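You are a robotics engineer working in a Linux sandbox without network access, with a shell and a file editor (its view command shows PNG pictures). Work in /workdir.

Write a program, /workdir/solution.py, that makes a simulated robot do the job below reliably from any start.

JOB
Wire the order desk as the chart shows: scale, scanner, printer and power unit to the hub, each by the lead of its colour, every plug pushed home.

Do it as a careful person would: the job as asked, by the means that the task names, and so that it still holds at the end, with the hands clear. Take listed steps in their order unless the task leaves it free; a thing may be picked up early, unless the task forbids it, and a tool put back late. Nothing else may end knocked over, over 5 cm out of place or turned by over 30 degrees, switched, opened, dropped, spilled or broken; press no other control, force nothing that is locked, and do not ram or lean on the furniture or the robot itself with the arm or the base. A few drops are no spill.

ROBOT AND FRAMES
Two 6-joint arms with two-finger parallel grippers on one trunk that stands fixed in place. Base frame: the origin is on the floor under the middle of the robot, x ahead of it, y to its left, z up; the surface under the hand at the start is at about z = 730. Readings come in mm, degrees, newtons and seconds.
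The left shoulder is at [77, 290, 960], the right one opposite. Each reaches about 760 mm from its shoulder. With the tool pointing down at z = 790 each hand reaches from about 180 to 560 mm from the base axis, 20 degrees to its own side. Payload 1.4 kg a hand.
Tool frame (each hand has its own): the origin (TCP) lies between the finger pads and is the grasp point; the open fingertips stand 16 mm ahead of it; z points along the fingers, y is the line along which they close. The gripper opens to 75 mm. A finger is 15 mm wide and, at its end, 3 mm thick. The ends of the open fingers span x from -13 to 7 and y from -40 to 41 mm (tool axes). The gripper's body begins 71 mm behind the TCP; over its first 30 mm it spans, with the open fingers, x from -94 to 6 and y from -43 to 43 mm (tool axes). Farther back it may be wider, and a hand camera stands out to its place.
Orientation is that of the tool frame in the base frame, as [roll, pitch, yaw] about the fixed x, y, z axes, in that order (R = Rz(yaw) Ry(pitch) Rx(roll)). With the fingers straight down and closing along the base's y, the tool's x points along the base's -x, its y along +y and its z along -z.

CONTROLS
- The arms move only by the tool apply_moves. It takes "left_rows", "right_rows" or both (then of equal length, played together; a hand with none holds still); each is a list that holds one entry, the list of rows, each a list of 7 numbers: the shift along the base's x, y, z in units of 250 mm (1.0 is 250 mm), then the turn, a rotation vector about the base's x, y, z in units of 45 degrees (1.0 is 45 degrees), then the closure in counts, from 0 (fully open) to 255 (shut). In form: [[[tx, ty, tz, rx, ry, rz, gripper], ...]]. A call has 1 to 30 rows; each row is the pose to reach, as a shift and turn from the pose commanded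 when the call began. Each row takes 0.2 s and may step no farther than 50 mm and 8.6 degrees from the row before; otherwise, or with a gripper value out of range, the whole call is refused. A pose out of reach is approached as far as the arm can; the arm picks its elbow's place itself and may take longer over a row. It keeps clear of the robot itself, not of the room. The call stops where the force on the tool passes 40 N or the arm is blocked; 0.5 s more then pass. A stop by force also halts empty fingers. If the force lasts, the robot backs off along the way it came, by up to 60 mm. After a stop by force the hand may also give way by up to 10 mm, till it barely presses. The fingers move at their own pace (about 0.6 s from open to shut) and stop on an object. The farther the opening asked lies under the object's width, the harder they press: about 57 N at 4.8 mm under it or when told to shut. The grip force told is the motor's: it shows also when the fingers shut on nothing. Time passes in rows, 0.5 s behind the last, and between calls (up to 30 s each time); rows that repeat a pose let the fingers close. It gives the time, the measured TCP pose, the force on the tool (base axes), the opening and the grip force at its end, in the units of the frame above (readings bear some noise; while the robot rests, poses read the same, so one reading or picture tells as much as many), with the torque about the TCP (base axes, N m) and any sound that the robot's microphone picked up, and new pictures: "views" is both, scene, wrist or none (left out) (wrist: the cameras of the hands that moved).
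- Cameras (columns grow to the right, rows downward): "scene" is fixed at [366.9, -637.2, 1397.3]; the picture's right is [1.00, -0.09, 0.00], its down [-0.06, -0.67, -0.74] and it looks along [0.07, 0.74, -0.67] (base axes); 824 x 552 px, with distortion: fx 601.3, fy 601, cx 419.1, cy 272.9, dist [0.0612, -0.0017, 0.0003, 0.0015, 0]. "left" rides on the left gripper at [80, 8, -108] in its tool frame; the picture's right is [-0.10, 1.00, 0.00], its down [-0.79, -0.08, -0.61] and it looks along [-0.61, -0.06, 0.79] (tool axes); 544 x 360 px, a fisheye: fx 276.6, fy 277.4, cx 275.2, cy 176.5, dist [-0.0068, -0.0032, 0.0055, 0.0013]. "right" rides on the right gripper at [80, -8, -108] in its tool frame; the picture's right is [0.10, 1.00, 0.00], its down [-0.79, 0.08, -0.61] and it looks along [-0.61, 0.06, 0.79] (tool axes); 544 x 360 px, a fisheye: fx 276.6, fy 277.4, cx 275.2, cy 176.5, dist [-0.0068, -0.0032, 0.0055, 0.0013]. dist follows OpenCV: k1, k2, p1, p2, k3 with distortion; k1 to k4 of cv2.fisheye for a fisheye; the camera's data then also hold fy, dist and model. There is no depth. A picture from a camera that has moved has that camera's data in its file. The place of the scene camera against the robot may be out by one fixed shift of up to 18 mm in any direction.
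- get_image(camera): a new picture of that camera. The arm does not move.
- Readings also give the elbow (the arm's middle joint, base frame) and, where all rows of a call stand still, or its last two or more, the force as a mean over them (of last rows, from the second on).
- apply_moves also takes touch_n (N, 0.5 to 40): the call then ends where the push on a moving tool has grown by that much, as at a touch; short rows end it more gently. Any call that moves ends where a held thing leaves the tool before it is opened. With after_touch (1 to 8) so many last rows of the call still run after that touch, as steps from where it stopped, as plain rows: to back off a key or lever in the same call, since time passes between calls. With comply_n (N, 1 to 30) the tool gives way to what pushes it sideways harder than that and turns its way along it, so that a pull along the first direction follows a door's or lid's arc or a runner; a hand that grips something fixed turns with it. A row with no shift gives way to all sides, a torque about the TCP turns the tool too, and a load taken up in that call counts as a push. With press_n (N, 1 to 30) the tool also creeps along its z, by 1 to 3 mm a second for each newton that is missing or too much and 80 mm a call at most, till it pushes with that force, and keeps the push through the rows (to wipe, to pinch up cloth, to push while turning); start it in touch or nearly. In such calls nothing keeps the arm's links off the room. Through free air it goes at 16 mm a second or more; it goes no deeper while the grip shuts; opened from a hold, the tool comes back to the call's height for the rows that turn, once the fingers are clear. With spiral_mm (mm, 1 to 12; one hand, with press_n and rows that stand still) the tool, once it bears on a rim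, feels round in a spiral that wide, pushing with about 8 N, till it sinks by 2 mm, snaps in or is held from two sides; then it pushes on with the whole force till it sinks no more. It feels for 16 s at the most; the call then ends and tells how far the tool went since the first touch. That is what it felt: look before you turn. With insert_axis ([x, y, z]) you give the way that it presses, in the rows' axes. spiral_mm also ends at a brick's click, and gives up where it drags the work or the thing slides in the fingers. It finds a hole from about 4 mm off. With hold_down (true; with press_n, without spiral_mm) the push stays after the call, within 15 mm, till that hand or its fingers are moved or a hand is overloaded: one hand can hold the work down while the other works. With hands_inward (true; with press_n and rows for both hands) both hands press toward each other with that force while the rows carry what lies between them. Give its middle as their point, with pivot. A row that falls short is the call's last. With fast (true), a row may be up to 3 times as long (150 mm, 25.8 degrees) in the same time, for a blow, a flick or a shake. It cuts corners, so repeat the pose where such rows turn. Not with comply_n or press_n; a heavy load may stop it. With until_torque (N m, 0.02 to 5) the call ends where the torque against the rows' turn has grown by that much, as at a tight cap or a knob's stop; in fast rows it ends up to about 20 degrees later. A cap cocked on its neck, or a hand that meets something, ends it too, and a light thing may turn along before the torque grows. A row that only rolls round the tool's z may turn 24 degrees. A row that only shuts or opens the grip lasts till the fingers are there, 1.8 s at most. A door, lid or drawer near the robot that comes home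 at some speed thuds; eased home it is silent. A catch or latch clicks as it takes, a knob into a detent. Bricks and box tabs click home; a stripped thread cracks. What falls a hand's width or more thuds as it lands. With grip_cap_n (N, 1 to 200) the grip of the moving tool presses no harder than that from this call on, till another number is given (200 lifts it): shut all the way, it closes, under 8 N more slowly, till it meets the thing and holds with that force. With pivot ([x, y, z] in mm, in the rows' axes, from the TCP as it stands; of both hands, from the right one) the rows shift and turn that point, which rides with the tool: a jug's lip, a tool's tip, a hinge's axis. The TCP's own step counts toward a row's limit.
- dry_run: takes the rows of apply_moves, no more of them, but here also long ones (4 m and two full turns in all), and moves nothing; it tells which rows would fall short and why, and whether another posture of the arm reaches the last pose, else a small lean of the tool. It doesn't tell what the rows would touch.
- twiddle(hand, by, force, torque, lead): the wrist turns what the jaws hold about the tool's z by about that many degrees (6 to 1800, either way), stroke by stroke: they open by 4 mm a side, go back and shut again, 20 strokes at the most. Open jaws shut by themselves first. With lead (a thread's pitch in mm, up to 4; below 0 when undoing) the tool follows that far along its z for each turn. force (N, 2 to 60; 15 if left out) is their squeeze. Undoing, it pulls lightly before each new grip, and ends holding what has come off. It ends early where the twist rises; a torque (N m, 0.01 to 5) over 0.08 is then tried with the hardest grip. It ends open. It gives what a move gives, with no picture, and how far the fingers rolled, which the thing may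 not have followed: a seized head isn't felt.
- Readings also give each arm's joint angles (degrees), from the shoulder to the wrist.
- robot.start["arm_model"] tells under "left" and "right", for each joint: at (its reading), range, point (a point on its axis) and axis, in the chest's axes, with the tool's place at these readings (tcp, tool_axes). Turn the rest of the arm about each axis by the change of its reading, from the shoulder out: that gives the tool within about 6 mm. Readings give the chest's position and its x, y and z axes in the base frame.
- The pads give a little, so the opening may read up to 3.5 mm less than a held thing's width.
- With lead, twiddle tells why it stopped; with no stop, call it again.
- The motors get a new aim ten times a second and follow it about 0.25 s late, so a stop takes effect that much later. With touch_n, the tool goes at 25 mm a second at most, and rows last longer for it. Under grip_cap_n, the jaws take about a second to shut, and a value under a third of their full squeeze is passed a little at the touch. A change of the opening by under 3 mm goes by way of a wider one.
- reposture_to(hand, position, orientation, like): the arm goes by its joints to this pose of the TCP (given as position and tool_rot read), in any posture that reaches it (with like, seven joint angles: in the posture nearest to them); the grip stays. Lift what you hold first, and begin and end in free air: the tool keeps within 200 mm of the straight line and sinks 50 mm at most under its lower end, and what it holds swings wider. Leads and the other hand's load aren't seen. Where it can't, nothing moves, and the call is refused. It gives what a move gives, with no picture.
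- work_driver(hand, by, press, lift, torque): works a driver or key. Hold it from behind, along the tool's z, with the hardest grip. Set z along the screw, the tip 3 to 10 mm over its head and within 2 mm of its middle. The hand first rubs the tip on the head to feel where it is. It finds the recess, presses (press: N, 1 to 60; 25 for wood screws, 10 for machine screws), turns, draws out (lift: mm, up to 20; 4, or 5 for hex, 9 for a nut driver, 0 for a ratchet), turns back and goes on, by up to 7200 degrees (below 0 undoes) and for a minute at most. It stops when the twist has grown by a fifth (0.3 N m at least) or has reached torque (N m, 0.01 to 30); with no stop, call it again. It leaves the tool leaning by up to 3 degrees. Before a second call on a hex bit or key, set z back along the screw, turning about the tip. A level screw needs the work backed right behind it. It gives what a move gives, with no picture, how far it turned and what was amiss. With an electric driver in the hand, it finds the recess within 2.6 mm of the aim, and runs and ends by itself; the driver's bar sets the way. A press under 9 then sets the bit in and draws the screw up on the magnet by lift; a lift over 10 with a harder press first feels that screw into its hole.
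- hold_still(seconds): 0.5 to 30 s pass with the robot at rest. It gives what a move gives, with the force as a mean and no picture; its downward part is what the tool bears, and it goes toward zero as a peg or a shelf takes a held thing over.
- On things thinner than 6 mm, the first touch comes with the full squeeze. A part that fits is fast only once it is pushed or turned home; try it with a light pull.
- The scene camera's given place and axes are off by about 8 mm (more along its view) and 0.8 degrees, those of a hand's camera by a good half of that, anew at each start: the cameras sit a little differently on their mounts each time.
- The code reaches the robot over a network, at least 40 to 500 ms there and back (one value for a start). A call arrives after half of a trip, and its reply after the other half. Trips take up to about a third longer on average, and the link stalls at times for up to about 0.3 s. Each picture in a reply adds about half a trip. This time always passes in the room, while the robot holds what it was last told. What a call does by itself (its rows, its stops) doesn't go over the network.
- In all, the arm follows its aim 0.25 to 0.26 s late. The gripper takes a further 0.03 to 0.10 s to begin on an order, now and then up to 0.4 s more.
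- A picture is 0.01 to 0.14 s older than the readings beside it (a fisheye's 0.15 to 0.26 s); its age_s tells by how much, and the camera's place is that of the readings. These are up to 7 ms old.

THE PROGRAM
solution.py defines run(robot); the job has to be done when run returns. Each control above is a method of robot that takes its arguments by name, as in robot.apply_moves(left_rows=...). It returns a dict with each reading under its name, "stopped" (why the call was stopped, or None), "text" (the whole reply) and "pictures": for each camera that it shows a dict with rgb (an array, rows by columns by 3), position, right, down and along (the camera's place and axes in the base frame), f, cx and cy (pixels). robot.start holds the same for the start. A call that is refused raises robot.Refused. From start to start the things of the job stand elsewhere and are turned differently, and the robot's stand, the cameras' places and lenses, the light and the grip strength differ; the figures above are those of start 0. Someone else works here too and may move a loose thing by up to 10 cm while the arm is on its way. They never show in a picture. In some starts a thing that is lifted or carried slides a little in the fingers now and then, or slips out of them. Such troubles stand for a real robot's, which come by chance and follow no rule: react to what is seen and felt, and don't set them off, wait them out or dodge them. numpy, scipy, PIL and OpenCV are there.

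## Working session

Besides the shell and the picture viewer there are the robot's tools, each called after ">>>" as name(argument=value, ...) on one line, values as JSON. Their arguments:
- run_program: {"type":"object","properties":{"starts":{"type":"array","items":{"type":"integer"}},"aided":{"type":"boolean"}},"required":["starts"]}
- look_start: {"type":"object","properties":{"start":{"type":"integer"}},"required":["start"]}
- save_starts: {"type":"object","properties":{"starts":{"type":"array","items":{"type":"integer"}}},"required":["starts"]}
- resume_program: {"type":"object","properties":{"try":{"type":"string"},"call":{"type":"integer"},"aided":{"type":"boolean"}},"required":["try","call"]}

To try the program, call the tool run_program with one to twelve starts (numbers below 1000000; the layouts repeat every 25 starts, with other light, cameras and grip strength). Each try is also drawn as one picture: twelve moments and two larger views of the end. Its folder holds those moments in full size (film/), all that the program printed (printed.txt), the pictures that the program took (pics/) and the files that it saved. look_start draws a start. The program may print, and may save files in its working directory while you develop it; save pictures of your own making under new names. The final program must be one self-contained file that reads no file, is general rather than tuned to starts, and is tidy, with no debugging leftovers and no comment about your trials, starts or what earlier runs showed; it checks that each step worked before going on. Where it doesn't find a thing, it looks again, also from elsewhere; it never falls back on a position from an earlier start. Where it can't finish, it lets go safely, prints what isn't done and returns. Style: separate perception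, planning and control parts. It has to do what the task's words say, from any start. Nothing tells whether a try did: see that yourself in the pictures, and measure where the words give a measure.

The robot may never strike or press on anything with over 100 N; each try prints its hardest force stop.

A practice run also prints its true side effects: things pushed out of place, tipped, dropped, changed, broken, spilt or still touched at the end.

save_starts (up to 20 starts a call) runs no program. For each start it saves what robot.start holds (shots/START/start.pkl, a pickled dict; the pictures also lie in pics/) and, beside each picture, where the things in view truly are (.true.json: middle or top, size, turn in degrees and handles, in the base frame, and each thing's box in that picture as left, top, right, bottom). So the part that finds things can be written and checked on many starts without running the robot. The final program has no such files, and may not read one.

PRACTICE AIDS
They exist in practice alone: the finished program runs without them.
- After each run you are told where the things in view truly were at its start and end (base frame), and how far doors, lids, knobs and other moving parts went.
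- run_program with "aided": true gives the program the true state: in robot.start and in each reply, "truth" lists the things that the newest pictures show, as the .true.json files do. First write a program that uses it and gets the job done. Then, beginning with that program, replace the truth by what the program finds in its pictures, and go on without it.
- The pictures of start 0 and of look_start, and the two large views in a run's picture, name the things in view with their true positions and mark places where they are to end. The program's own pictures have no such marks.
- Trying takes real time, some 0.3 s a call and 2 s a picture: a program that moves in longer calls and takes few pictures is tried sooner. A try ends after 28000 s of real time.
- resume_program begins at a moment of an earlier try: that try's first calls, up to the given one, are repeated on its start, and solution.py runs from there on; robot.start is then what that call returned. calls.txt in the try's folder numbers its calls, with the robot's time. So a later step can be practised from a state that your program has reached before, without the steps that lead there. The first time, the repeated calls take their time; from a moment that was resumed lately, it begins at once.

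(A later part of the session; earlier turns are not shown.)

```bash
cd /workdir && cat src/a_head.py src/b_things.py src/b_zarm.py
```

```text
"""Wires the order desk: four leads, eight plugs, each pushed home in the socket of its colour.

The arms' readings are off by degrees, so every fine measure is taken from a hand camera: the print
on the devices' fronts tells where the camera is, and a plug's outline tells where the plug is.
Units are mm and degrees. The file has four parts: models, perception, planning and control.
"""
import base64
import itertools
import zlib
from collections import Counter
from dataclasses import dataclass
from functools import lru_cache

import cv2
import numpy as np
from scipy import ndimage
from scipy.spatial.transform import Rotation


# ======================================================================================
# Geometry
# ======================================================================================

def turn(vector):
    """Rotation matrix of a rotation vector in degrees."""
    return cv2.Rodrigues(np.radians(np.asarray(vector, float)))[0]


def turn_vector(matrix):
    return Rotation.from_matrix(matrix).as_rotvec(degrees=True)


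def heading(yaw, pitch=0.0, roll=0.0):
    """Axes of a thing whose x points along yaw, raised by pitch."""
    return turn([0, 0, yaw]) @ turn([0, -pitch, 0]) @ turn([roll, 0, 0])


def yaw_of(vector):
    return float(np.degrees(np.arctan2(vector[1], vector[0])))


def wrap(angle):
    return (angle + 180.0) % 360.0 - 180.0


def unit(vector):
    return vector / (np.linalg.norm(vector, axis=-1, keepdims=True) + 1e-12)


def pitch_of(vector):
    return float(np.degrees(np.arctan2(vector[2], np.hypot(vector[0], vector[1]))))


class Pose:
    """A rigid frame: its axes R (columns) and its origin p."""

    def __init__(self, R=None, p=(0.0, 0.0, 0.0)):
        self.R = np.eye(3) if R is None else np.asarray(R, float)
        self.p = np.asarray(p, float)

    def __matmul__(self, other):
        return Pose(self.R @ other.R, self.R @ other.p + self.p)

    @property
    def inv(self):
        return Pose(self.R.T, -self.R.T @ self.p)

    def out(self, points):
        """Points of this frame, in the outer one."""
        return np.asarray(points, float) @ self.R.T + self.p

    def into(self, points):
        return (np.asarray(points, float) - self.p) @ self.R

    def shifted(self, by):
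        return Pose(self.R, self.p + by)

    def nudged(self, step, about=None):
        """Turned by step[:3] about a point (the origin if none), then shifted by step[3:]."""
        about = self.p if about is None else about
        R = turn(step[:3])
        return Pose(R @ self.R, about + R @ (self.p - about) + step[3:])

    def step_to(self, other):
        return np.r_[turn_vector(other.R @ self.R.T), other.p - self.p]


def between(start, end, most_mm, most_degrees):
    """Poses in even steps from start (left out) to end."""
    step = start.step_to(end)
    count = int(max(1, np.ceil(np.linalg.norm(step[3:]) / most_mm), np.ceil(np.linalg.norm(step[:3]) / most_degrees)))
    return [start.nudged(step * (k + 1) / count) for k in range(count)]


# ======================================================================================
# Models of the things
# ======================================================================================

DESK_Z = 730.0
SOCKET_HEIGHT = 40.0
STRIP_HEIGHT = 22.5
PRINT_GRAIN = 0.5
PRINT_TOP, PRINT_BOTTOM = 66.0, 4.0


class Front:
    """A device's front, in the frame of the body that it belongs to (y to the left, z up).

    Hub, scanner and power unit are screwed down in one line and make up one body, the bank.
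    `rows` are the lines of print (first, last, height) besides the sockets' own words and strips.
    """

    def __init__(self, name, body, left, right, sockets, rows):
        self.name, self.body, self.left, self.right, self.sockets = name, body, left, right, sockets
        self.pale = body != "bank"
        packed = np.frombuffer(zlib.decompress(base64.b64decode(PRINT[name])), np.uint8)
        levels = np.stack([packed >> shift & 3 for shift in (6, 4, 2, 0)], 1)
        self.ink = levels.reshape(-1, round((left - right) / PRINT_GRAIN)).astype(np.float32) / 3
        self.outline = np.array([(u, v) for u in np.linspace(left, right, 5) for v in (PRINT_BOTTOM, PRINT_TOP)])
        patches = []
        for middle in sockets.values():
            patches += [(middle + side, STRIP_HEIGHT, 7, 6.5) for side in (-14, 14)]
            patches += [(middle + side, 58.5, 7, 6.5) for side in (-13, -4.5, 4.5, 13)]
            patches += [(middle, SOCKET_HEIGHT, 10, 8)]
        for first, last, height in rows:
            patches += [(u, height, 7, 6.5) for u in np.linspace(first, last, int(abs(last - first) / 9) + 2)]
        self.patches = np.array(patches, float)


FRONTS = {front.name: front for front in (
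    Front("hub", "bank", 92, -92, {"red": 69.0, "yellow": 23.0, "blue": -23.0, "white": -69.0}, [(45, -45, 10.5)]),
    Front("scanner", "bank", 171, 111, {"red": 141.0}, [(163, 119, 10.5)]),
    Front("power", "bank", -119, -163, {"white": -141.0}, [(-134, -148, 10.5)]),
    Front("printer", "printer", 22, -88, {"blue": 0.0}, [(-10, -77, 10.5)]),
    Front("scale", "scale", 142, -22, {"yellow": 0.0}, [(102, 25, 11), (136, 72, 30), (136, 72, 54)]),
)}
BODIES = {"bank": FRONTS["hub"], "printer": FRONTS["printer"], "scale": FRONTS["scale"]}


def box(low, high):
    return np.array([(x, y, z) for x in (low[0], high[0]) for y in (low[1], high[1]) for z in (low[2], high[2])], float)


# The devices as boxes (lowest and highest corner) in the frame of their body.
BOXES = {
    "bank": [((0, -95, 0), (135, 95, 68)), ((0, 111, 0), (90, 171, 68)), ((0, -164, 0), (90, -118, 68)),
             ((1, 114, 140), (68, 168, 188)), ((45, 128, 68), (80, 154, 150))],
    "printer": [((0, -157, 0), (150, 23, 85)), ((15, -157, 85), (150, 23, 128))],
    "scale": [((0, -28, 0), (190, 152, 75))],
}


class Shape:
    """A kind of plug. Its frame lies in the shoulder of its body; x points along the metal tip."""

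    BOOT = 10.0

    def __init__(self, name, length, width, height, tip, tip_width, round_body=False):
        self.name, self.length, self.width, self.height = name, length, width, height
        self.tip, self.tip_width, self.round = tip, tip_width, round_body
        angles = np.radians(np.arange(0, 360, 15) + 7.5)
        circle = np.stack([np.cos(angles), np.sin(angles)], 1)
        bevel = 1.0
        corner = np.array([width, height]) / 2 - bevel
        rim = circle * (width / 2 - bevel) if round_body else np.sign(circle) * corner
        self.body = np.vstack([self._ring(x, rim + circle * bevel * grow) for x, grow in
                               ((0, 0.3), (-0.3, 0.75), (-bevel, 1), (bevel - length, 1), (0.3 - length, 0.75), (-length, 0.3))])
        self.boot = np.vstack([self._ring(-length, circle * 4.0), self._ring(-length - self.BOOT, circle * 3.0)])
        self.tail = np.vstack([self._ring(-length - self.BOOT - x, circle * 2.3) for x in (0, 8)])

    @staticmethod
    def _ring(x, points):
        return np.column_stack([np.full(len(points), float(x)), points])


USB_A = Shape("USB-A", 27.0, 16.2, 9.2, 10, 12)
USB_C = Shape("USB-C", 26.7, 13.3, 8.3, 7, 8.3)
JACK = Shape("jack", 28.3, 11.55, 11.55, 14, 3.5, round_body=True)
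BARREL = Shape("barrel", 28.5, 11.9, 11.9, 10, 5.5, round_body=True)
NETWORK = Shape("network", 27.0, 14.25, 11.1, 14, 11.7)

# The chart: for each lead, its two sockets from left to right, with the plug that each takes.
WIRING = {
    "red": (("scanner", JACK), ("hub", USB_A)),
    "white": (("hub", BARREL), ("power", BARREL)),
    "yellow": (("scale", USB_C), ("hub", USB_A)),
    "blue": (("hub", NETWORK), ("printer", NETWORK)),
}


@dataclass(frozen=True)
class Port:
    device: str
    colour: str
    shape: Shape

    def __str__(self):
        return f"the {self.colour} lead's plug in the {self.device}"


PORTS = [Port(device, colour, shape) for colour, ends in WIRING.items() for device, shape in ends]
MATE = {port: other for port in PORTS for other in PORTS if other.colour == port.colour and other != port}

# A lead's length between its boots.
LEAD_LENGTH = {"red": 250.0, "white": 250.0, "yellow": 340.0, "blue": 340.0}

# A socket's mouth stands out of its front by so much, and a plug that is home rests against it.
RIM = 0.8

# A finger's corners in the tool frame, y counted outward from its pad.
FINGER = np.array([(6, 0, 16), (6, 2.4, 16), (-4.5, 0, 16), (-4.5, 2.4, 16), (6, 7.5, -10), (6, 0, -10),
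                   (6, 24.5, -49), (6, 25.5, -68), (6, 0, -68), (-45, 0, -40), (-45, 20, -60), (-18, 0, -3)], float)
FINGER_PIECES = ((0, 1, 2, 3, 4, 5, 11), (4, 5, 6, 7, 8, 9, 10, 11))


def hand_points(gap):
    """Points on the edges of the fingers, of the gripper's plate and of the camera, in the tool frame."""
    half = gap / 2
    edges = [[(6, half + 25, -66), (6, half + 7, -10), (6, half + 2.4, 16), (-5, half + 2.4, 16), (-40, half + 14, -22),
              (-60, half + 22, -36), (-96, 36, -48), (-96, 0, -48)],
             [(-96, 0, -70), (-96, 42, -70), (3, 42, -70), (3, 42, -83), (-96, 42, -83), (-96, 0, -100)],
             [(75, 22, -100), (105, 22, -112), (90, 22, -138)], [(105, 22, -112), (105, 0, -112)]]
    points = np.vstack([np.linspace(a, b, int(np.linalg.norm(np.subtract(a, b)) / 8) + 2)
                        for edge in edges for a, b in zip(edge, edge[1:])])
    return np.vstack([points, points * [1, -1, 1]])


class Linkage:
    """An arm's kinematics, and its joints as springs with friction. Poses are as read."""

    JOINTS = [0, 1, 3, 4, 5, 6]
    STIFFNESS = np.radians([80.0, 80.0, 80.0, 10.0, 10.0, 10.0]) * 1000
    DEAD_BAND = np.array([0.18, 0.43, 0.30, 0.33, 0.24, 0.24])
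    WRIST_RADIUS = 36.0

    def __init__(self, start, side):
        model, chest = start["arm_model"][side], np.array(start["chest position"])
        self.at = np.array(model["at"])[self.JOINTS]
        self.range = np.array(model["range"], float)[self.JOINTS]
        self.points = np.array(model["point"])[self.JOINTS] + chest
        self.axes = unit(np.array(model["axis"], float)[self.JOINTS])
        self.rest = Pose(Rotation.from_matrix(np.array(model["tool_axes"]).T).as_matrix(), model["tcp"] + chest)

    def chain(self, angles):
        """The tool's pose, and each joint's axis and point, at these angles."""
        link, axes, points = Pose(), [], []
        for axis, point, angle in zip(self.axes, self.points, angles - self.at):
            axes.append(link.R @ axis)
            points.append(link.out(point))
            link = link @ Pose().nudged(np.r_[axis * angle, 0, 0, 0], point)
        return link @ self.rest, np.array(axes), np.array(points)

    def pose(self, angles):
        return self.chain(angles)[0]

    def solve(self, pose, angles):
        """Joint angles for a pose, starting from near ones."""
        for _ in range(30):
            tool, axes, points = self.chain(angles)
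            jacobian = np.vstack([axes.T, np.radians(np.cross(axes, tool.p - points)).T])
            step = np.linalg.solve(jacobian.T @ jacobian + 1e-4 * np.eye(6), jacobian.T @ tool.step_to(pose))
            angles = angles + step * min(1.0, 25 / (np.abs(step).max() + 1e-9))
            if np.abs(step).max() < 0.002:
                break
        return angles

    def wrist_points(self, angles):
        """Middles of the balls that hold the wrist's motors."""
        tool, axes, points = self.chain(angles)
        return np.vstack([np.linspace(tool.out([-44, 0, -115]), points[3], 6), points[4] + np.outer([-10, 15], axes[4])])

    def wind_up(self, angles, force, point):
        """How far the joints' aims must lead their angles for the tool to exert a force at a point."""
        _, axes, points = self.chain(angles)
        return np.cross(axes, point - points) @ force / self.STIFFNESS
```

```bash
cd /workdir && cat src/i_plan.py
```

```text
# ======================================================================================
# Planning
# ======================================================================================

FINGERS_DOWN = np.diag([-1.0, 1.0, -1.0])
FINGER_ROOM = 12.0
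HOVER = 38.0
TRAVEL_Z = DESK_Z + 80.0
NEAREST_CAMERA_X = 184.0

# Grips as (tilt, back): those with which a plug can go into a socket, and steeper ones to move it about.
PLUGGING_GRIPS = ((42, 23), (46, 25), (50, 27))
MOVING_GRIPS = ((-10, 6), (5, 9), (20, 14), (35, 19))


def facing(point, yaw, tilt):
    """Tool pose with the fingers swung forward from straight down by `tilt`, the camera behind them."""
    return Pose(heading(yaw, tilt) @ FINGERS_DOWN, point)


def grip_on(shape, tilt, back):
    """The tool's pose in a plug's frame: `back` behind its shoulder, the fingertips level with its underside."""
    lowest = 6 * np.sin(np.radians(tilt)) + 16 * np.cos(np.radians(tilt))
    return facing([-back, 0, lowest - shape.height / 2 - 0.4], 0, tilt)


def level(plug):
    """The pose that a plug would have lying flat on the desk where it is."""
    return lying(plug.shape, plug.middle, yaw_of(plug.pose.R[:, 0]))


def over(grasp):
    """Where the hand waits and looks before it comes down to a grasp."""
    return grasp.shifted([0, 0, HOVER] - 6 * np.array([grasp.R[1, 1], -grasp.R[0, 1], 0]))


class RaisedLead:
    """The rough course of a lead from a plug in its socket. It is stiff, and only slowly sinks to the desk."""

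    def __init__(self, port, socket, far_end):
        shape, t = port.shape, np.linspace(0, 1, 50)[:, None]
        rigid = shape.length + Shape.BOOT
        start, end = socket.out([-rigid, 0, 0]), far_end.out([-rigid, 0, 0])
        for handle in range(40, 260, 10):
            curve = ((1 - t) ** 2 * ((1 + 2 * t) * start - 3 * t * handle * socket.R[:, 0])
                     + t ** 2 * ((3 - 2 * t) * end - 3 * (1 - t) * handle * far_end.R[:, 0]))
            run = np.r_[0, np.cumsum(np.linalg.norm(np.diff(curve, axis=0), axis=1))]
            if run[-1] >= LEAD_LENGTH[port.colour]:
                break
        curve[:, 2] = DESK_Z + 2.5 + (SOCKET_HEIGHT - 2.5) * np.exp(-(run / 100) ** 2)
        along = np.arange(0, rigid, 4.0)
        near = run < 135
        self.points = np.vstack([socket.out(np.outer(-along, [1, 0, 0])), curve[near]])
        self.run = np.r_[along, rigid + run[near]]
        self.radius = np.interp(self.run, [shape.length, shape.length + 1, rigid], [shape.width / 2, 4.0, 2.3])

    def clash(self, points, doubt=2.0):
        """A cost, up to 12, for how much things with these points would bear on the lead as they come down."""
        points = points[points[:, 2] < DESK_Z + SOCKET_HEIGHT + 10]
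        apart = np.linalg.norm(self.points[:, None, :2] - points[None, :, :2], axis=-1) - self.radius[:, None]
        spread = doubt + 0.07 * np.maximum(self.run - 40, 0)
        hit = 1 / (1 + np.exp(np.minimum(1.7 * (apart - 3) / spread[:, None], 30)))
        depth = np.clip(((self.points[:, 2] + self.radius)[:, None] - points[None, :, 2]) / 25, 0, 1)
        stiffness = np.interp(self.run, [45, 75, 115, 170], [12, 4.5, 2, 1])
        return float((stiffness * (hit * depth).max(1)).max())


def taking(shape, pose, grip):
    """Points of a lying plug and of the open hand round it."""
    axis = [(x, 0, shape.height / 2) for x in np.arange(-shape.length, 1, 4)]
    return pose.out(np.vstack([axis, grip.out(hand_points(shape.width + FINGER_ROOM))]))


def dragged(plug, mate, socket):
    """Where a plug may lie once the other end of its lead has been taken to its socket."""
    pose, length = level(plug), LEAD_LENGTH[plug.colour]
    moved = (socket.p - mate.pose.p) * [1, 1, 0]
    ahead, aside, _ = moved @ pose.R
    push = np.interp(length, [250, 340], [0.25, 0.05])
    swing = -0.28 * aside - 1.6 * push * ahead * np.sign(pose.into(mate.middle)[1])
    middle = plug.middle + push * moved
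    span = (socket.p - middle) * [1, 1, 0]
    middle = middle + unit(span) * max(0.0, np.linalg.norm(span) - 0.87 * length)
    return lying(plug.shape, middle, yaw_of(pose.R[:, 0]) + np.clip(swing, -60, 60))


class Outlook:
    """Looks ahead over all orders of plugging in, for one in which no raised lead covers a loose plug."""

    def __init__(self, desk, plugs):
        self.desk = desk
        self.plugs = {port: plug for port, plug in plugs.items() if desk.knows(port)}
        self.seated = frozenset(filter(desk.knows, desk.seated))
        self.place, self.lead, self.clash, self.rest = map(lru_cache(None), (self.place, self.lead, self.clash, self.rest))

    def place(self, port, mate_moved):
        plug = self.plugs[port]
        return dragged(plug, self.plugs[MATE[port]], self.desk.socket(MATE[port])) if mate_moved else level(plug)

    def lead(self, port, mate_in):
        mate, socket = MATE[port], self.desk.socket(port)
        if mate_in:
            return RaisedLead(port, socket, self.desk.socket(mate))
        if mate in self.plugs:
            return RaisedLead(port, socket, self.place(mate, port in self.plugs))
        return RaisedLead(port, socket, socket @ Pose(None, [-60, 70 if PORTS.index(port) % 2 else -70, -35]))

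    def leads(self):
        """The leads that are raised now, by port."""
        return {port: self.lead(port, MATE[port] in self.seated) for port in self.seated}

    def clash(self, raised, mate_in, port, mate_moved):
        points = taking(port.shape, self.place(port, mate_moved), grip_on(port.shape, *PLUGGING_GRIPS[0]))
        return self.lead(raised, mate_in).clash(points, 7.0 if mate_moved else 4.0)

    def rest(self, done, spared=None):
        """The least cost of the ports that are left after those in `done`, with one plug moved out of the way."""
        raised, costs = self.seated | done, []
        for port in self.plugs.keys() - done:
            cost = 0.0
            if port != spared:
                moved = MATE[port] in done
                cost = (yaw_of(self.place(port, moved).R[:, 0]) / 55) ** 2
                cost += sum(self.clash(other, MATE[other] in raised, port, moved) for other in raised)
            costs.append(cost + self.rest(done | {port}, spared))
        return min(costs, default=0.0)


@dataclass
class Step:
    """One hand takes a plug and plugs it in ("plug"), lays it down at a spot ("move"),
    pulls it out of its socket to lay it down ("unplug"), or pushes it home again ("press")."""
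    kind: str
    port: Port
    plug: Plug
    side: str
    grip: Pose
    cost: float
    spot: Pose = None

    @property
    def key(self):
        return self.kind, self.port, self.side


class Planner:
    def __init__(self, desk, linkages):
        self.desk, self.linkages = desk, linkages

    def room(self, tool, gap):
        return self.desk.clearance(tool.out(hand_points(gap)))

    def strain(self, side, tool):
        """From 0 for a pose that an arm takes with ease to 1 at a joint's end; infinite where it cannot."""
        linkage = self.linkages[side]
        if tool.out([80, 0, -108])[0] < NEAREST_CAMERA_X:
            return np.inf
        angles = linkage.solve(tool, linkage.at)
        spare = np.minimum(angles - linkage.range[:, 0], linkage.range[:, 1] - angles).min()
        if (spare < 6 or np.abs(linkage.pose(angles).step_to(tool)).max() > 0.5
                or self.desk.clearance(linkage.wrist_points(angles)) < Linkage.WRIST_RADIUS + 3):
            return np.inf
        return max(0.0, 1 - spare / 35)

    def can_take(self, side, grasp, shape):
        gap = shape.width + FINGER_ROOM
        return min(self.room(grasp, gap), self.room(over(grasp), gap) - 3) > 2 and np.isfinite(self.strain(side, grasp))

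    def route(self, start, goal, gap, carried=0.0):
        """Waypoints to a goal: up, across clear of the devices and of the plugs in them, and down."""
        points = np.vstack([hand_points(gap), goal.into(goal.p + [carried, 0, -11])])
        for back in range(0, 160, 10):
            ends = [Pose(pose.R, [min(pose.p[0], max(start.p[0], goal.p[0]) - back), pose.p[1], max(pose.p[2], TRAVEL_Z)])
                    for pose in (start, goal)]
            if all(self.desk.clearance(pose.out(points)) > 16 for pose in [ends[0]] + between(*ends, 15, 10)):
                break
        rise = Pose(start.R, [start.p[0] - min(start.p[0] - ends[0].p[0], 25), *ends[0].p[1:]])
        return [rise, *ends, goal]

    def room_at(self, port, grip):
        """How near the hand comes to a device while the plug goes in."""
        socket = self.desk.socket(port)
        return min(self.room(socket @ Pose(None, [-back, 0, 0]) @ grip, port.shape.width + 4) for back in (0, port.shape.tip + 8))

    def grips_for(self, port):
        """Grips with which a plug can go home, each with a cost for how near the hand comes to a device."""
        grips = [(grip_on(port.shape, tilt, back), 0.05 * (tilt - 42)) for tilt, back in PLUGGING_GRIPS]
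        grips = [(grip, cost + max(0.0, 4 - self.room_at(port, grip))) for grip, cost in grips]
        least = min(cost for _, cost in grips)
        return [(grip, cost - least) for grip, cost in grips if cost < least + 1.5]

    def is_cramped(self, port):
        return max(self.room_at(port, grip_on(port.shape, *grip)) for grip in PLUGGING_GRIPS) < 1.5

    def before(self, port, grip):
        """Where the hand waits and looks before it goes to a socket."""
        socket, gap = self.desk.socket(port), port.shape.width + FINGER_ROOM
        poses = [socket @ Pose(None, [-40 - port.shape.tip, aside, 22]) @ grip for aside in (0, 12, -12, 24, -24)]
        return max(poses, key=lambda pose: min(self.room(pose, gap), 10))

    def side_cost(self, side, port, grip):
        """A cost for working at a socket with this hand."""
        socket = self.desk.socket(port)
        across = (self.desk.pose("bank").p[1] / 2 - socket.p[1]) * (1 if side == "left" else -1)
        return max(0.0, across) / 60 + 2 * self.strain(side, socket @ grip)

    def clutter(self, sightings, plug, grip):
        """A cost for the leads that lie where the fingertips come down, or across the plug."""
        half = plug.shape.width / 2
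        foot = grip.out([6, 0, 16])[0]
        beside = [(foot + x, sign * (half + y), 2.5 - plug.shape.height / 2) for sign in (-1, 1)
                  for x in np.arange(-7, 11, 2.0) for y in np.arange(1, FINGER_ROOM / 2 + 5, 1.5)]
        across = [(x, y, plug.shape.height / 2 + 2) for x in np.arange(-30, 4, 2.0) for y in (-3, 0, 3)]
        amount = lead_at(sightings, level(plug).out(beside + across), plug)
        return 20 * amount[:len(beside)].mean() + 12 * amount[len(beside):].mean()

    def spot_for(self, sightings, plugs, step):
        """A free place in front of a port where its plug can be laid down in line with it, or None."""
        port, shape = step.port, step.port.shape
        socket, next_grip = self.desk.socket(port), self.grips_for(port)[0][0]
        others = {other: plug for other, plug in plugs.items() if other != port}
        outlook = Outlook(self.desk, others)
        leads = [(1.0, lead) for other, lead in outlook.leads().items() if other != port]
        leads += [(0.3, outlook.lead(other, False)) for other in outlook.plugs]
        patch = [(x, y, -3) for x in range(-45, 16, 3) for y in range(-18, 19, 3)]
        spots = []
        for back, aside in itertools.product((50, 70, 90, 110, 130), range(-80, 81, 20)):
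            spot = lying(shape, socket.out([-back, aside, 0]), yaw_of(socket.R[:, 0]))
            points = taking(shape, spot, next_grip)
            cost = (15 * lead_at(sightings, spot.out(patch), step.plug).mean() + abs(aside) / 100 + abs(back - 80) / 100
                    + sum(weight * lead.clash(points, 5.0) for weight, lead in leads)
                    + sum(5 * np.exp(-(spot.into(plug.middle)[1] / 28) ** 2 - (spot.into(plug.middle)[0] / 90) ** 2)
                          for plug in others.values()))
            spots.append((cost, spot))
        for _, spot in sorted(spots, key=lambda entry: entry[0]):
            if self.can_take(step.side, spot @ step.grip, shape) \
                    and any(self.can_take(side, spot @ next_grip, shape) for side in self.linkages):
                return spot
        return None

    def socket_steps(self, kind, port, cost):
        plug = Plug(port.colour, port.shape, self.desk.socket(port), 1.0, 0.0)
        grip = min(self.grips_for(port), key=lambda entry: entry[1])[0]
        return [Step(kind, port, plug, side, grip, cost + self.side_cost(side, port, grip)) for side in self.linkages]

    def plug_steps(self, sightings, outlook, port):
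        """The ways to deal with one loose plug."""
        plug, leads = outlook.plugs[port], outlook.leads()
        pose = level(plug)
        cost = (yaw_of(pose.R[:, 0]) / 55) ** 2 + 4 * max(0.0, 0.8 - plug.score) - 0.5 * (MATE[port] in outlook.seated)
        ways = [("plug", grip, extra + outlook.rest(frozenset([port]))) for grip, extra in self.grips_for(port)]
        ways += [("move", grip_on(plug.shape, tilt, back), 4 + abs(tilt - 30) / 40 + outlook.rest(frozenset(), port))
                 for tilt, back in MOVING_GRIPS]
        steps, clashes = [], {}
        for kind, grip, extra in ways:
            points = taking(plug.shape, pose, grip)
            clashes = {other: lead.clash(points) for other, lead in leads.items()}
            if sum(clashes.values()) > 8:
                continue
            extra += cost + sum(clashes.values()) + self.clutter(sightings, plug, grip)
            for side in self.linkages:
                if self.can_take(side, pose @ grip, plug.shape):
                    strain = 2 * self.strain(side, pose @ grip) + (self.side_cost(side, port, grip) if kind == "plug" else 0)
                    steps.append(Step(kind, port, plug, side, grip, extra + strain))
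        for other in leads:
            clash = outlook.clash(other, MATE[other] in outlook.seated, port, False)
            if clash > 1:
                steps += self.socket_steps("unplug", other, 9 - 0.3 * clash + outlook.rest(frozenset(), port))
        return steps

    def next_step(self, sightings, plugs, failures):
        """The most promising step for the loose plugs, or None."""
        outlook = Outlook(self.desk, plugs)
        steps = [step for port in outlook.plugs for step in self.plug_steps(sightings, outlook, port)]
        for step in steps:
            step.cost += sum(count * (2.5 if key == step.key else 1.0 * (key[:2] == step.key[:2])) for key, count in failures.items())
        for step in sorted((step for step in steps if np.isfinite(step.cost)), key=lambda step: step.cost):
            if step.kind != "plug":
                step.spot = self.spot_for(sightings, plugs, step)
            if step.kind == "plug" or step.spot is not None:
                note_options(steps)
                return step
        return None


class Search:
    """Where across a socket's mouth the way in may be, after the places that were tried in vain."""

    def __init__(self):
        line = np.arange(-6, 6.01, 0.2)
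        self.places = np.stack(np.meshgrid(line, line, indexing="ij"), -1)
        distance = np.linalg.norm(self.places / [0.9, 1.1], axis=-1)
        self.belief = np.exp(-0.5 * distance ** 2) + 0.03 * np.exp(-0.5 * (distance / 2.2) ** 2)

    def _catch(self, place):
        return 0.85 / (1 + (np.linalg.norm(self.places - place, axis=-1) / 1.1) ** 6)

    def best(self):
        return self.places[np.unravel_index(np.argmax(cv2.GaussianBlur(self.belief, (0, 0), 3.5)), self.belief.shape)]

    def promise(self, place):
        """The chance at a place, against that at the best one."""
        return (self.belief * self._catch(place)).sum() / (self.belief * self._catch(self.best())).sum()

    def rule_out(self, place):
        self.belief *= 1 - self._catch(place)
```

```bash
cd /workdir && cat src/k_hand.py src/l_job.py shim.py
```

```text
# ======================================================================================
# Control: one arm
# ======================================================================================

def counts_for(gap):
    return float(np.clip(255.0 * (1 - gap / 75.0), 0, 255))


class Hand:
    """One arm with its gripper and camera. Its methods take and give true poses, not read ones."""

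    def __init__(self, robot, side):
        self.robot, self.side = robot, side
        self.sign = 1 if side == "left" else -1
        self.linkage = Linkage(robot.start, side)
        picture = robot.start["pictures"][side]
        self.lens = Lens(picture)
        self._note(robot.start)
        self.aim = self.goal = self.read
        self.free_moves = 0
        self.counts = 0.0
        self.error = np.zeros(6)
        self.fixed_at = None
        self.nominal_mount = self.mount = self.read.inv @ read_camera(picture)
        self.mount_steps = []
        self.load = None
        self.snapped = False

    def _note(self, reply):
        self.reply = reply
        self.read = read_tool(reply, self.side)
        self.angles = self.linkage.solve(self.read, np.array(reply[self.side + "_joint angles"])[Linkage.JOINTS])
        self.gap = reply[self.side + "_finger_gap"]
        self.snapped = getattr(self, "snapped", False) or "snap" in reply.get("text", "").partition("heard:")[2]

    @property
    def tool(self):
        return self.read.nudged(self.error)

    @property
    def target(self):
        """Where the tool was last told to be."""
        return self.goal.nudged(self.error)

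    def as_read(self, pose):
        return pose.nudged(-self.error)

    def _rows(self, aims):
        rows = [[*map(float, step[3:] / 250), *map(float, step[:3] / 45), self.counts] for step in map(self.aim.step_to, aims)]
        return {self.side + "_rows": [rows]}

    def can_reach(self, poses):
        return "fall short" not in self.robot.dry_run(**self._rows(map(self.as_read, poses)))["text"]

    def _play(self, aims, **options):
        """Sends aims as rows, with rows between those that lie far apart. Returns why the arm stopped."""
        aims = [pose for start, end in zip([self.aim] + aims, aims) for pose in between(start, end, 48, 8.3)]
        for first in range(0, len(aims), 30):
            part = aims[first:first + 30]
            self._note(self.robot.apply_moves(**self._rows(part), **options))
            self.aim = part[-1]
            if self.reply["stopped"]:
                self.aim, self.goal, self.free_moves = self.read, self.read, 0
                break
        return self.reply["stopped"]

    def follow(self, poses, forces=None, point=None, **options):
        """Goes through poses, one a row, leading each joint by its dead band and by what the forces need."""
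        angles, aims = self.angles, []
        lead = np.zeros(6)
        for index, pose in enumerate(poses):
            self.goal = self.as_read(pose)
            before, angles = angles, self.linkage.solve(self.goal, angles)
            lead = np.clip(lead + (angles - before) * 6, -1, 1)
            aim = angles + lead * Linkage.DEAD_BAND
            if forces is not None:
                aim = aim + self.linkage.wind_up(angles, forces[index], self.linkage.pose(angles).out(point))
            aims.append(self.goal @ self.linkage.pose(angles).inv @ self.linkage.pose(aim))
        return self._play(aims, **options)

    def move(self, *waypoints, pace=40.0, rest=0, free=True, **options):
        """Goes along straight lines; `pace` is in mm a row. A free move also teaches where the aim truly is."""
        poses = [self.target]
        for waypoint in waypoints:
            if waypoint is waypoints[-1] or np.abs(poses[-1].step_to(waypoint)).max() > 1:
                poses += between(poses[-1], waypoint, pace, 7.0)
        stopped = self.follow(poses[1:] + poses[-1:] * rest, **options)
        miss = self.goal.step_to(self.read)
        if free and not stopped and np.linalg.norm(miss[3:]) < 10:
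            self.free_moves += 1
            self.aim = self.aim.nudged(miss * max(0.8 / self.free_moves, 0.2))
        return stopped

    def shift(self, by, **options):
        return self.move(self.target.shifted(by), **options)

    def grip(self, gap, **options):
        self.counts = counts_for(gap)
        return self._play([self.aim], **options)

    def picture(self):
        view = View(self.lens, self.robot.get_image(camera=self.side)["pictures"][self.side], self.tool, self.gap)
        if self.gap > 45:
            mount = fit_mount([view], self.nominal_mount) if len(self.mount_steps) < 7 else None
            if mount is not None:
                self.mount_steps.append(self.nominal_mount.step_to(mount))
                self.mount = self.nominal_mount.nudged(np.median(self.mount_steps, axis=0))
        view.camera = self.tool @ self.mount
        hidden = hidden_by_hand(self.lens, self.mount, self.gap).astype(np.uint8)
        if self.load is not None:
            draw_plug(hidden, view, self.load.shape, self.tool @ self.load.pose)
        view.hidden = view.covered = hidden > 0
        return view

    def look(self, desk):
        """A picture, placed by the fronts in it; that also renews the arm's error."""
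        view = self.picture()
        near = self.fixed_at is not None and np.abs(self.fixed_at.step_to(self.read) / [1, 1, 1, 8, 8, 8]).max() < 12
        doubt = (0.7, 2.0) if near else (2.5, 3.0)
        desk.locate(view, doubt)
        desk.discover(view, doubt)
        if view.located:
            self.error = self.read.step_to(view.camera @ self.mount.inv)
            self.fixed_at = self.read
        note_look(self, view, desk)
        return view


# ======================================================================================
# Control: the job
# ======================================================================================

class Setback(Exception):
    """A step did not work out; the job goes on with a fresh look."""


class Insertion:
    """Brings the plug in a hand home: touches till the tip finds the way in, then pushes till it snaps."""

    FLEX = 0.26
    TRY_FORCE, HOME_FORCE = 5.0, 14.0

    def __init__(self, hand, socket):
        self.hand, self.socket = hand, socket
        self.force = 0.0

    @property
    def tip(self):
        """The plug's tip in the socket's frame, allowing for how the arm bends under its push."""
        load = self.hand.load
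        return (self.socket.inv @ self.hand.tool @ load.pose).out([load.shape.tip - self.FLEX * self.force, 0, 0])

    def tool_for(self, depth, across=(0.0, 0.0)):
        load = self.hand.load
        return self.socket @ Pose(None, [depth - load.shape.tip, *across]) @ load.pose.inv

    def _run(self, poses, forces):
        point = self.hand.load.pose.out([self.hand.load.shape.tip, 0, 0])
        stopped = self.hand.follow(poses, [self.socket.R @ (force * np.array([1.0, 0, 0]) if np.isscalar(force) else force)
                                           for force in forces], point)
        self.force = 0.0 if stopped else float(np.ravel(forces[-1])[0])

    def push(self, *forces):
        tip = self.tip
        self._run([self.tool_for(tip[0] + 1, tip[1:] * (self.force < 1))] * len(forces), forces)

    def relax(self):
        if self.force:
            self.push(*(self.force * share for share in (0.6, 0.3, 0.1, 0.0)))

    def touch(self, across):
        """Backs off the face, if it is on it, and comes in lightly."""
        depths = [-3, -4, -4, -2.5, -1, 0.3, 1.6, 3]
        easing = [0.5 * self.force, 0.0] if self.force else []
        self._run([self.hand.target] * len(easing) + [self.tool_for(depth, across) for depth in depths],
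                  easing + [0.0] * len(depths))

    def find_way(self, search, touches):
        correction = -0.6 * self.tip[1:]
        for _ in range(touches):
            wanted = search.best()
            self.touch(wanted + correction)
            touched = self.tip
            correction = np.clip(correction + 0.5 * (wanted - touched[1:]), -6, 6)
            note("  touch", wanted, touched, "promise %.2f" % search.promise(touched[1:]))
            if search.promise(touched[1:]) > 0.15 or touched[0] > 1.2:
                self.push(2.0, 3.5, self.TRY_FORCE, self.TRY_FORCE)
                note("   try", self.tip)
                if self.tip[0] > 3.0 or self.tip[0] - touched[0] > 2.0:
                    if self.drive_home():
                        note("ENTERED", self.hand.side, self.hand.load.shape.name, touched)
                        return True
                    self.hand.move(self.tool_for(-8, touched[1:]), pace=3, free=False)
                search.rule_out(touched[1:])
        self.relax()
        return False

    def drive_home(self):
        self.hand.snapped = False
        self.push(7.0, 9.0, 10.5, 12.0, 13.0, self.HOME_FORCE)
        note("   home", self.tip, self.hand.snapped)
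        if not self.hand.snapped and self.tip[0] > 2.5:
            rocking = [np.array([self.HOME_FORCE, y, z]) for y, z in ((1.5, 0), (0, 1.5), (-1.5, 0), (0, -1.5))]
            self.push(8.0, 12.0, *rocking, self.HOME_FORCE + 1.5, self.HOME_FORCE + 1.5)
            note("   rock", self.tip, self.hand.snapped)
        self.relax()
        note("   relaxed", self.tip)
        return self.hand.snapped


class Job:
    STATIONS = (("left", 110), ("left", 300), ("right", -70), ("right", -260))
    OTHER_STATIONS = (("left", 20), ("left", 200), ("left", 390), ("right", 30), ("right", -170), ("right", -350))
    MOST_STEPS = 40

    def __init__(self, robot):
        self.hands = {side: Hand(robot, side) for side in ("left", "right")}
        self.desk = Desk()
        self.planner = Planner(self.desk, {side: hand.linkage for side, hand in self.hands.items()})
        self.sightings = {}
        self.failures = Counter()

    @property
    def open_ports(self):
        return [port for port in PORTS if port not in self.desk.seated]

    # ---- moving about and looking

    def travel(self, hand, goal, **options):
        other = self.hands["right" if hand.side == "left" else "left"]
        limit = hand.sign * goal.p[1] - 300
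        if hand.sign * other.target.p[1] > limit:
            other.move(facing([310, hand.sign * (limit - 50), max(other.target.p[2], DESK_Z + 140)], 0, 15))
        carried = 40.0 if hand.load is not None else 0.0
        if hand.move(*self.planner.route(hand.target, goal, hand.gap, carried), rest=1, **options):
            raise Setback("the arm was stopped on its way")

    def look_from(self, station, back=150.0, tilt=18.0):
        hand, bank = self.hands[station[0]], self.desk.pose("bank")
        point = bank.out([-back, station[1], 140])
        hand.counts = counts_for(75)
        self.travel(hand, facing([max(point[0], 290), *point[1:]], 0, tilt))
        return hand.look(self.desk)

    def find_bank(self):
        for y, tilt, z in ((150, 0, 880), (120, 22, 870), (220, 30, 850), (120, 35, 830)):
            for hand in self.hands.values():
                hand.move(facing([290 + tilt, hand.sign * y, z], 0, tilt), rest=1)
                hand.look(self.desk)
            if "bank" in self.desk.names:
                return True
        return False

    def survey(self):
        """The loose plugs by port, from the usual stations, and from others while something is missing."""
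        def found():
            return loose_plugs(self.sightings.values(), self.open_ports)

        def complete():
            return len(found()) == len(self.open_ports) and all(map(self.desk.knows, PORTS))

        wanted = [self.desk.pose("bank").into(self.desk.socket(port).p)[1] for port in self.open_ports if self.desk.knows(port)]
        for station in self.STATIONS + self.OTHER_STATIONS:
            near = station in self.STATIONS and any(abs(y - station[1]) < 130 for y in wanted)
            if station not in self.sightings and (near or not complete()):
                if station in self.OTHER_STATIONS and not self.may_show_more(station, found()):
                    continue
                view = self.look_from(station) if station in self.STATIONS else self.look_from(station, 175, 10)
                self.sightings[station] = Sighting(view, self.desk)
        return found()

    def may_show_more(self, station, plugs):
        missing = [port for port in PORTS if not self.desk.knows(port) or (port in self.open_ports and port not in plugs)]
        return any((station[1] > -100) if port.colour in ("red", "yellow") else (station[1] < 100) for port in missing)

    def disturb(self, *points):
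        """Forgets what was seen near the places where a lead has been moved."""
        sides = self.desk.pose("bank").into(np.array(points))[:, 1]
        self.sightings = {station: sighting for station, sighting in self.sightings.items()
                          if not sides.min() - 260 < station[1] < sides.max() + 260}

    # ---- handling a plug

    def sight(self, hand, plug):
        """The plug again, from close by."""
        view = hand.look(self.desk)
        near = [other for other in Sighting(view, self.desk, [plug.colour]).plugs
                if np.linalg.norm(other.middle - plug.middle) < 30]
        note("  sight", [(other.shape.name, round(other.score, 2), other.middle - plug.middle) for other in near])
        best = max(near, key=lambda other: other.score + 0.08 * (other.shape is plug.shape), default=None)
        if best is None or best.shape is not plug.shape:
            raise Setback("the plug is not where it was seen")
        return best

    def fetch(self, hand, step):
        """Takes a plug from the desk and lifts it."""
        plug, opening = step.plug, step.plug.shape.width + FINGER_ROOM
        hand.counts = counts_for(opening)
        for attempt in range(3):
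            grasp = level(plug) @ step.grip
            hover = grasp.shifted([0, 0, 38] - 6 * level(plug).R[:, 0])
            if not hand.can_reach([hover, grasp]) or self.planner.room(grasp, opening) < 2:
                raise Setback("the plug is out of reach")
            if attempt == 0:
                self.travel(hand, hover)
            else:
                hand.move(hover, pace=15, rest=1)
            plug = self.sight(hand, plug)
            off = hand.tool.step_to((level(plug) @ step.grip).shifted([0, 0, 38]))
            if np.linalg.norm(off[:3]) < 9 and np.linalg.norm(off[3:]) < 16:
                break
        grasp = level(plug) @ step.grip
        hand.move(grasp.shifted([0, 0, 16]), pace=12)
        hand.move(grasp.shifted([0, 0, 6]), pace=5)
        hand.move(grasp.shifted([0, 0, 0.4]), pace=2, free=False)
        note("  down", level(plug).into(hand.tool.p) - step.grip.p, "pitch %.1f" % pitch_of(plug.pose.R[:, 0]))
        before = hand.tool
        hand.grip(0)
        in_hand = before.inv @ level(plug)
        squared = turn([0, turn_vector(step.grip.R @ in_hand.R)[1], 0])
        hand.load = Plug(plug.colour, plug.shape, Pose(step.grip.R.T @ squared, in_hand.p * [1, 0, 1]), 1.0, 0.0)
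        self.check_load(hand, (0.5, 1.0, 1.0, 2.5, 0.8, 1.2), (6, 3, 2))
        hand.shift([0, 0, 20], pace=8)

    def check_load(self, hand, doubt=(0.4, 0.6, 0.4, 0.6, 0.3, 0.4), reaches=(3, 2)):
        """Looks, and renews the plug's place in the fingers. Returns the picture."""
        load = hand.load
        if not -3.0 < hand.gap - load.shape.width < 1.5:
            raise Setback("the fingers do not hold the plug")
        view = hand.look(self.desk)
        tool = view.camera @ hand.mount.inv
        pose, share = fit_plug([view], load.colour, load.shape, tool @ load.pose, doubt, True, reaches)
        slipped, slipped_share = fit_plug([view], load.colour, load.shape, tool @ load.pose, (1, 8, 1, 4, 0.5, 4), True, (10, 6, 3, 2))
        note_load(hand, view, tool, pose, share, slipped, slipped_share)
        if slipped_share > share + 0.15:
            pose, share = slipped, slipped_share
        if share < 0.35:
            raise Setback("the plug is not seen in the fingers")
        load.pose = tool.inv @ pose
        return view

    def let_go(self, hand):
        width = hand.load.shape.width if hand.load is not None else hand.gap
        hand.grip(width + FINGER_ROOM)
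        hand.load = None
        forward = unit(hand.tool.R[:, 2] * [1, 1, 0])
        hand.shift([0, 0, 34] - 22 * forward * (hand.tool.p[2] > DESK_Z + 30), pace=12, rest=1)

    def lay_down(self, hand, spot):
        tool = spot @ hand.load.pose.inv
        self.travel(hand, tool.shifted([0, 0, 20]), pace=25)
        hand.look(self.desk)
        hand.move(tool.shifted([0, 0, 7]), pace=6)
        hand.move(tool.shifted([0, 0, 1]), pace=2, free=False)
        self.let_go(hand)

    def plug_in(self, hand, port):
        body = FRONTS[port.device].body
        if body != "bank":
            self.desk.loosen(body, 1.5, 0.7)
        self.travel(hand, Insertion(hand, self.desk.socket(port)).tool_for(-40, (0, 22)), pace=25)
        view = self.check_load(hand)
        if not view.located or (body != "bank" and view.good.get(port.device, 0) < 4):
            if body != "bank":
                self.desk.forget(body)
            raise Setback("the socket is not seen")
        search = Search()
        for _ in range(4):
            hand.move(Insertion(hand, self.desk.socket(port)).tool_for(-8), pace=10, rest=1)
            self.check_load(hand)
            insertion = Insertion(hand, self.desk.socket(port))
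            note("  before", insertion.tip, "room %.1f" % self.planner.room(insertion.tool_for(port.shape.tip), hand.gap))
            if insertion.find_way(search, 6):
                note_home(self, hand, port)
                self.desk.seated.add(port)
                self.let_go(hand)
                note_seat(self, hand, port)
                return
            if body != "bank":
                self.desk.loosen(body, 1.0, 0.5)
        hand.move(insertion.tool_for(-30), pace=8)
        raise Setback("the plug does not go in")

    def recover(self, hand, step):
        """After a setback: lays down what the hand holds, and gets clear."""
        if hand.load is not None and hand.gap > 3 and hand.tool.p[2] > DESK_Z + 30:
            spot = level(step.plug)
            if self.desk.knows(step.port):
                spot = self.planner.spot_for(self.sightings.values(), step.plug, step.port, hand.side, hand.load.pose.inv) or spot
            self.lay_down(hand, spot)
        elif hand.load is not None:
            self.let_go(hand)

    def carry_out(self, step):
        hand = self.hands[step.side]
        note_step(self, step)
        try:
            self.fetch(hand, step)
            if step.spot is None:
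                self.plug_in(hand, step.port)
            else:
                self.lay_down(hand, step.spot)
                self.failures[step.key] += 1
        except Setback as setback:
            note("SETBACK", setback)
            self.failures[step.key] += 1
            self.recover(hand, step)
        self.disturb(step.plug.middle, hand.tool.p)

    def run(self):
        if not self.find_bank():
            return
        for _ in range(self.MOST_STEPS):
            if not self.open_ports:
                break
            checkpoint(self)
            plugs = self.survey()
            note_plugs(self, plugs)
            step = next(self.planner.steps(list(self.sightings.values()), plugs, self.failures), None)
            if step is None:
                break
            self.carry_out(step)
        for station in self.STATIONS:
            note_all_seats(self, self.look_from(station))


def run(robot):
    robot = Spy(robot)
    job = Job(robot)
    job = resumed(job, robot)
    job.run()
    for port in job.open_ports:
        print(f"Not done: {port}.")


# ---- dev shim
import pickle, os, time
np.set_printoptions(precision=2, suppress=True, linewidth=220)
_F = None
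_S = dict(n=0, t=0, truth=[], looks=[], t0=time.time())
RESUME = None
def note(*a):
    global _F
    if _F is None: _F = open('log.txt', 'w')
    print(*a, file=_F, flush=True)
class Spy:
    def __init__(s, r): s.r = r; s.start = r.start; s.Refused = r.Refused
    def __getattr__(s, k):
        def f(**kw):
            o = getattr(s.r, k)(**kw); _S['n'] += 1
            if 'time_s' in o: _S['t'] = o['time_s']
            if o.get('truth'): _S['truth'] = o['truth']
            if k == 'apply_moves':
                h = 'left' if 'left_rows' in kw else 'right'
                ex = [l for l in o['text'].split('\n') if not l.startswith(('left', 'right', 'chest', 'time', 'stops so'))]
                note('    #%d t=%.0f' % (_S['n'], o['time_s']), h[0], len(kw[h + '_rows'][0]), o[h + '_position'], 'F', o[h + '_contact_force'], 'gap', o[h + '_finger_gap'], ex or '')
            elif k == 'dry_run' and 'short' in o['text']: note('    #%d' % _S['n'], o['text'][:200])
            return o
        return f
def ang(P): return 'yaw %.1f pitch %.1f roll %.1f' % (yaw_of(P.R[:, 0]), pitch_of(P.R[:, 0]), pitch_of(P.R[:, 1]))
def _p(P): return (P.R, P.p)
def note_look(hand, view, desk):
    note('   look #%d' % _S['n'], hand.side[0], view.located and view.good, hand.error)
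    _S['looks'].append(dict(n=_S['n'], side=hand.side, camera=_p(view.camera), mount=_p(hand.mount), read=_p(hand.read), gap=hand.gap, located=view.located,
        names=list(desk.names), places=desk.places.copy(), cov=desk.covariance.copy(), seated=[PORTS.index(p) for p in desk.seated], truth=_S['truth'],
        load=hand.load and (hand.load.colour, hand.load.shape.name, _p(hand.load.pose))))
    pickle.dump(_S['looks'], open('looks.pkl', 'wb'))
def note_load(hand, view, tool, pose, share, slipped, slipped_share):
    d = lambda P: (lambda Q: '%s %s' % (Q.p.round(1), turn_vector(Q.R).round(1)))((tool @ hand.load.pose).inv @ P)
    note('  load gap %.1f' % hand.gap, 'tight %.2f' % share, d(pose), 'loose %.2f' % slipped_share, d(slipped))
def note_step(job, step):
    g = step.grip
    note('STEP #%d t=%.0f real=%.0f' % (_S['n'], _S['t'], time.time() - _S['t0']), step.port.colour, step.port.device, step.side, 'tilt %.0f' % (90 + pitch_of(g.R[:, 2]) if g.R[0, 2] > 0 else -90 - pitch_of(g.R[:, 2])), 'cost %.1f' % step.cost,
         step.plug.middle.round(0), 'yaw %.0f' % yaw_of(step.plug.pose.R[:, 0]), 'RELAY %s' % step.spot.p.round(0) if step.spot is not None else '')
def note_plugs(job, plugs):
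    note('PLUGS', ' '.join('%s/%s(%d,%d|%d|%.2f)' % (q.colour[0], q.device[:3], *p.middle[:2], yaw_of(p.pose.R[:, 0]), p.score) for q, p in plugs.items()), 'missing', [q.colour + q.device for q in job.open_ports if q not in plugs])
    note(' map', job.desk.names, job.desk.places.round(1).tolist())
def note_home(job, hand, port):
    job.check_load(hand)
    Q = job.desk.socket(port).inv @ hand.tool @ hand.load.pose
    note('HOME', port.colour, port.device, hand.side, Q.p, ang(Q))
def _seat(job, view, port):
    S = job.desk.socket(port)
    P, share = fit_plug([view], port.colour, port.shape, S, (0.5, 1, 1, 4, 0.7, 0.7), False, (4, 2))
    return '%s/%s %s %.2f' % (port.colour[0], port.device[:3], S.into(P.p).round(1), share)
def note_seat(job, hand, port): note('SEAT', _seat(job, hand.look(job.desk), port))
def note_all_seats(job, view): note('SEATS', ' | '.join(_seat(job, view, p) for p in PORTS if job.desk.knows(p)))
def _state(o):
    return {k: (('Pose', v.R, v.p) if isinstance(v, Pose) else v) for k, v in vars(o).items() if k not in ('robot', 'lens', 'linkage', 'reply', 'load')}
def checkpoint(job):
    d = job.desk
    pickle.dump(dict(hands={s: _state(h) for s, h in job.hands.items()}, desk=(d.names, d.places, d.covariance, [PORTS.index(p) for p in d.seated]), n=_S['n']), open('ck_%d.pkl' % _S['n'], 'wb'))
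    note('CHECKPOINT', _S['n'])
def resumed(job, robot):
    if RESUME:
        c = pickle.load(open(RESUME, 'rb')); _S['n'] = c['n']
        for s, h in job.hands.items():
            for k, v in c['hands'][s].items(): setattr(h, k, Pose(v[1], v[2]) if isinstance(v, tuple) and v[0] == 'Pose' else v)
        d = job.desk; d.names, d.places, d.covariance = c['desk'][:3]; d.seated.update(PORTS[i] for i in c['desk'][3])
        job.find_bank = lambda: True
    return job
```

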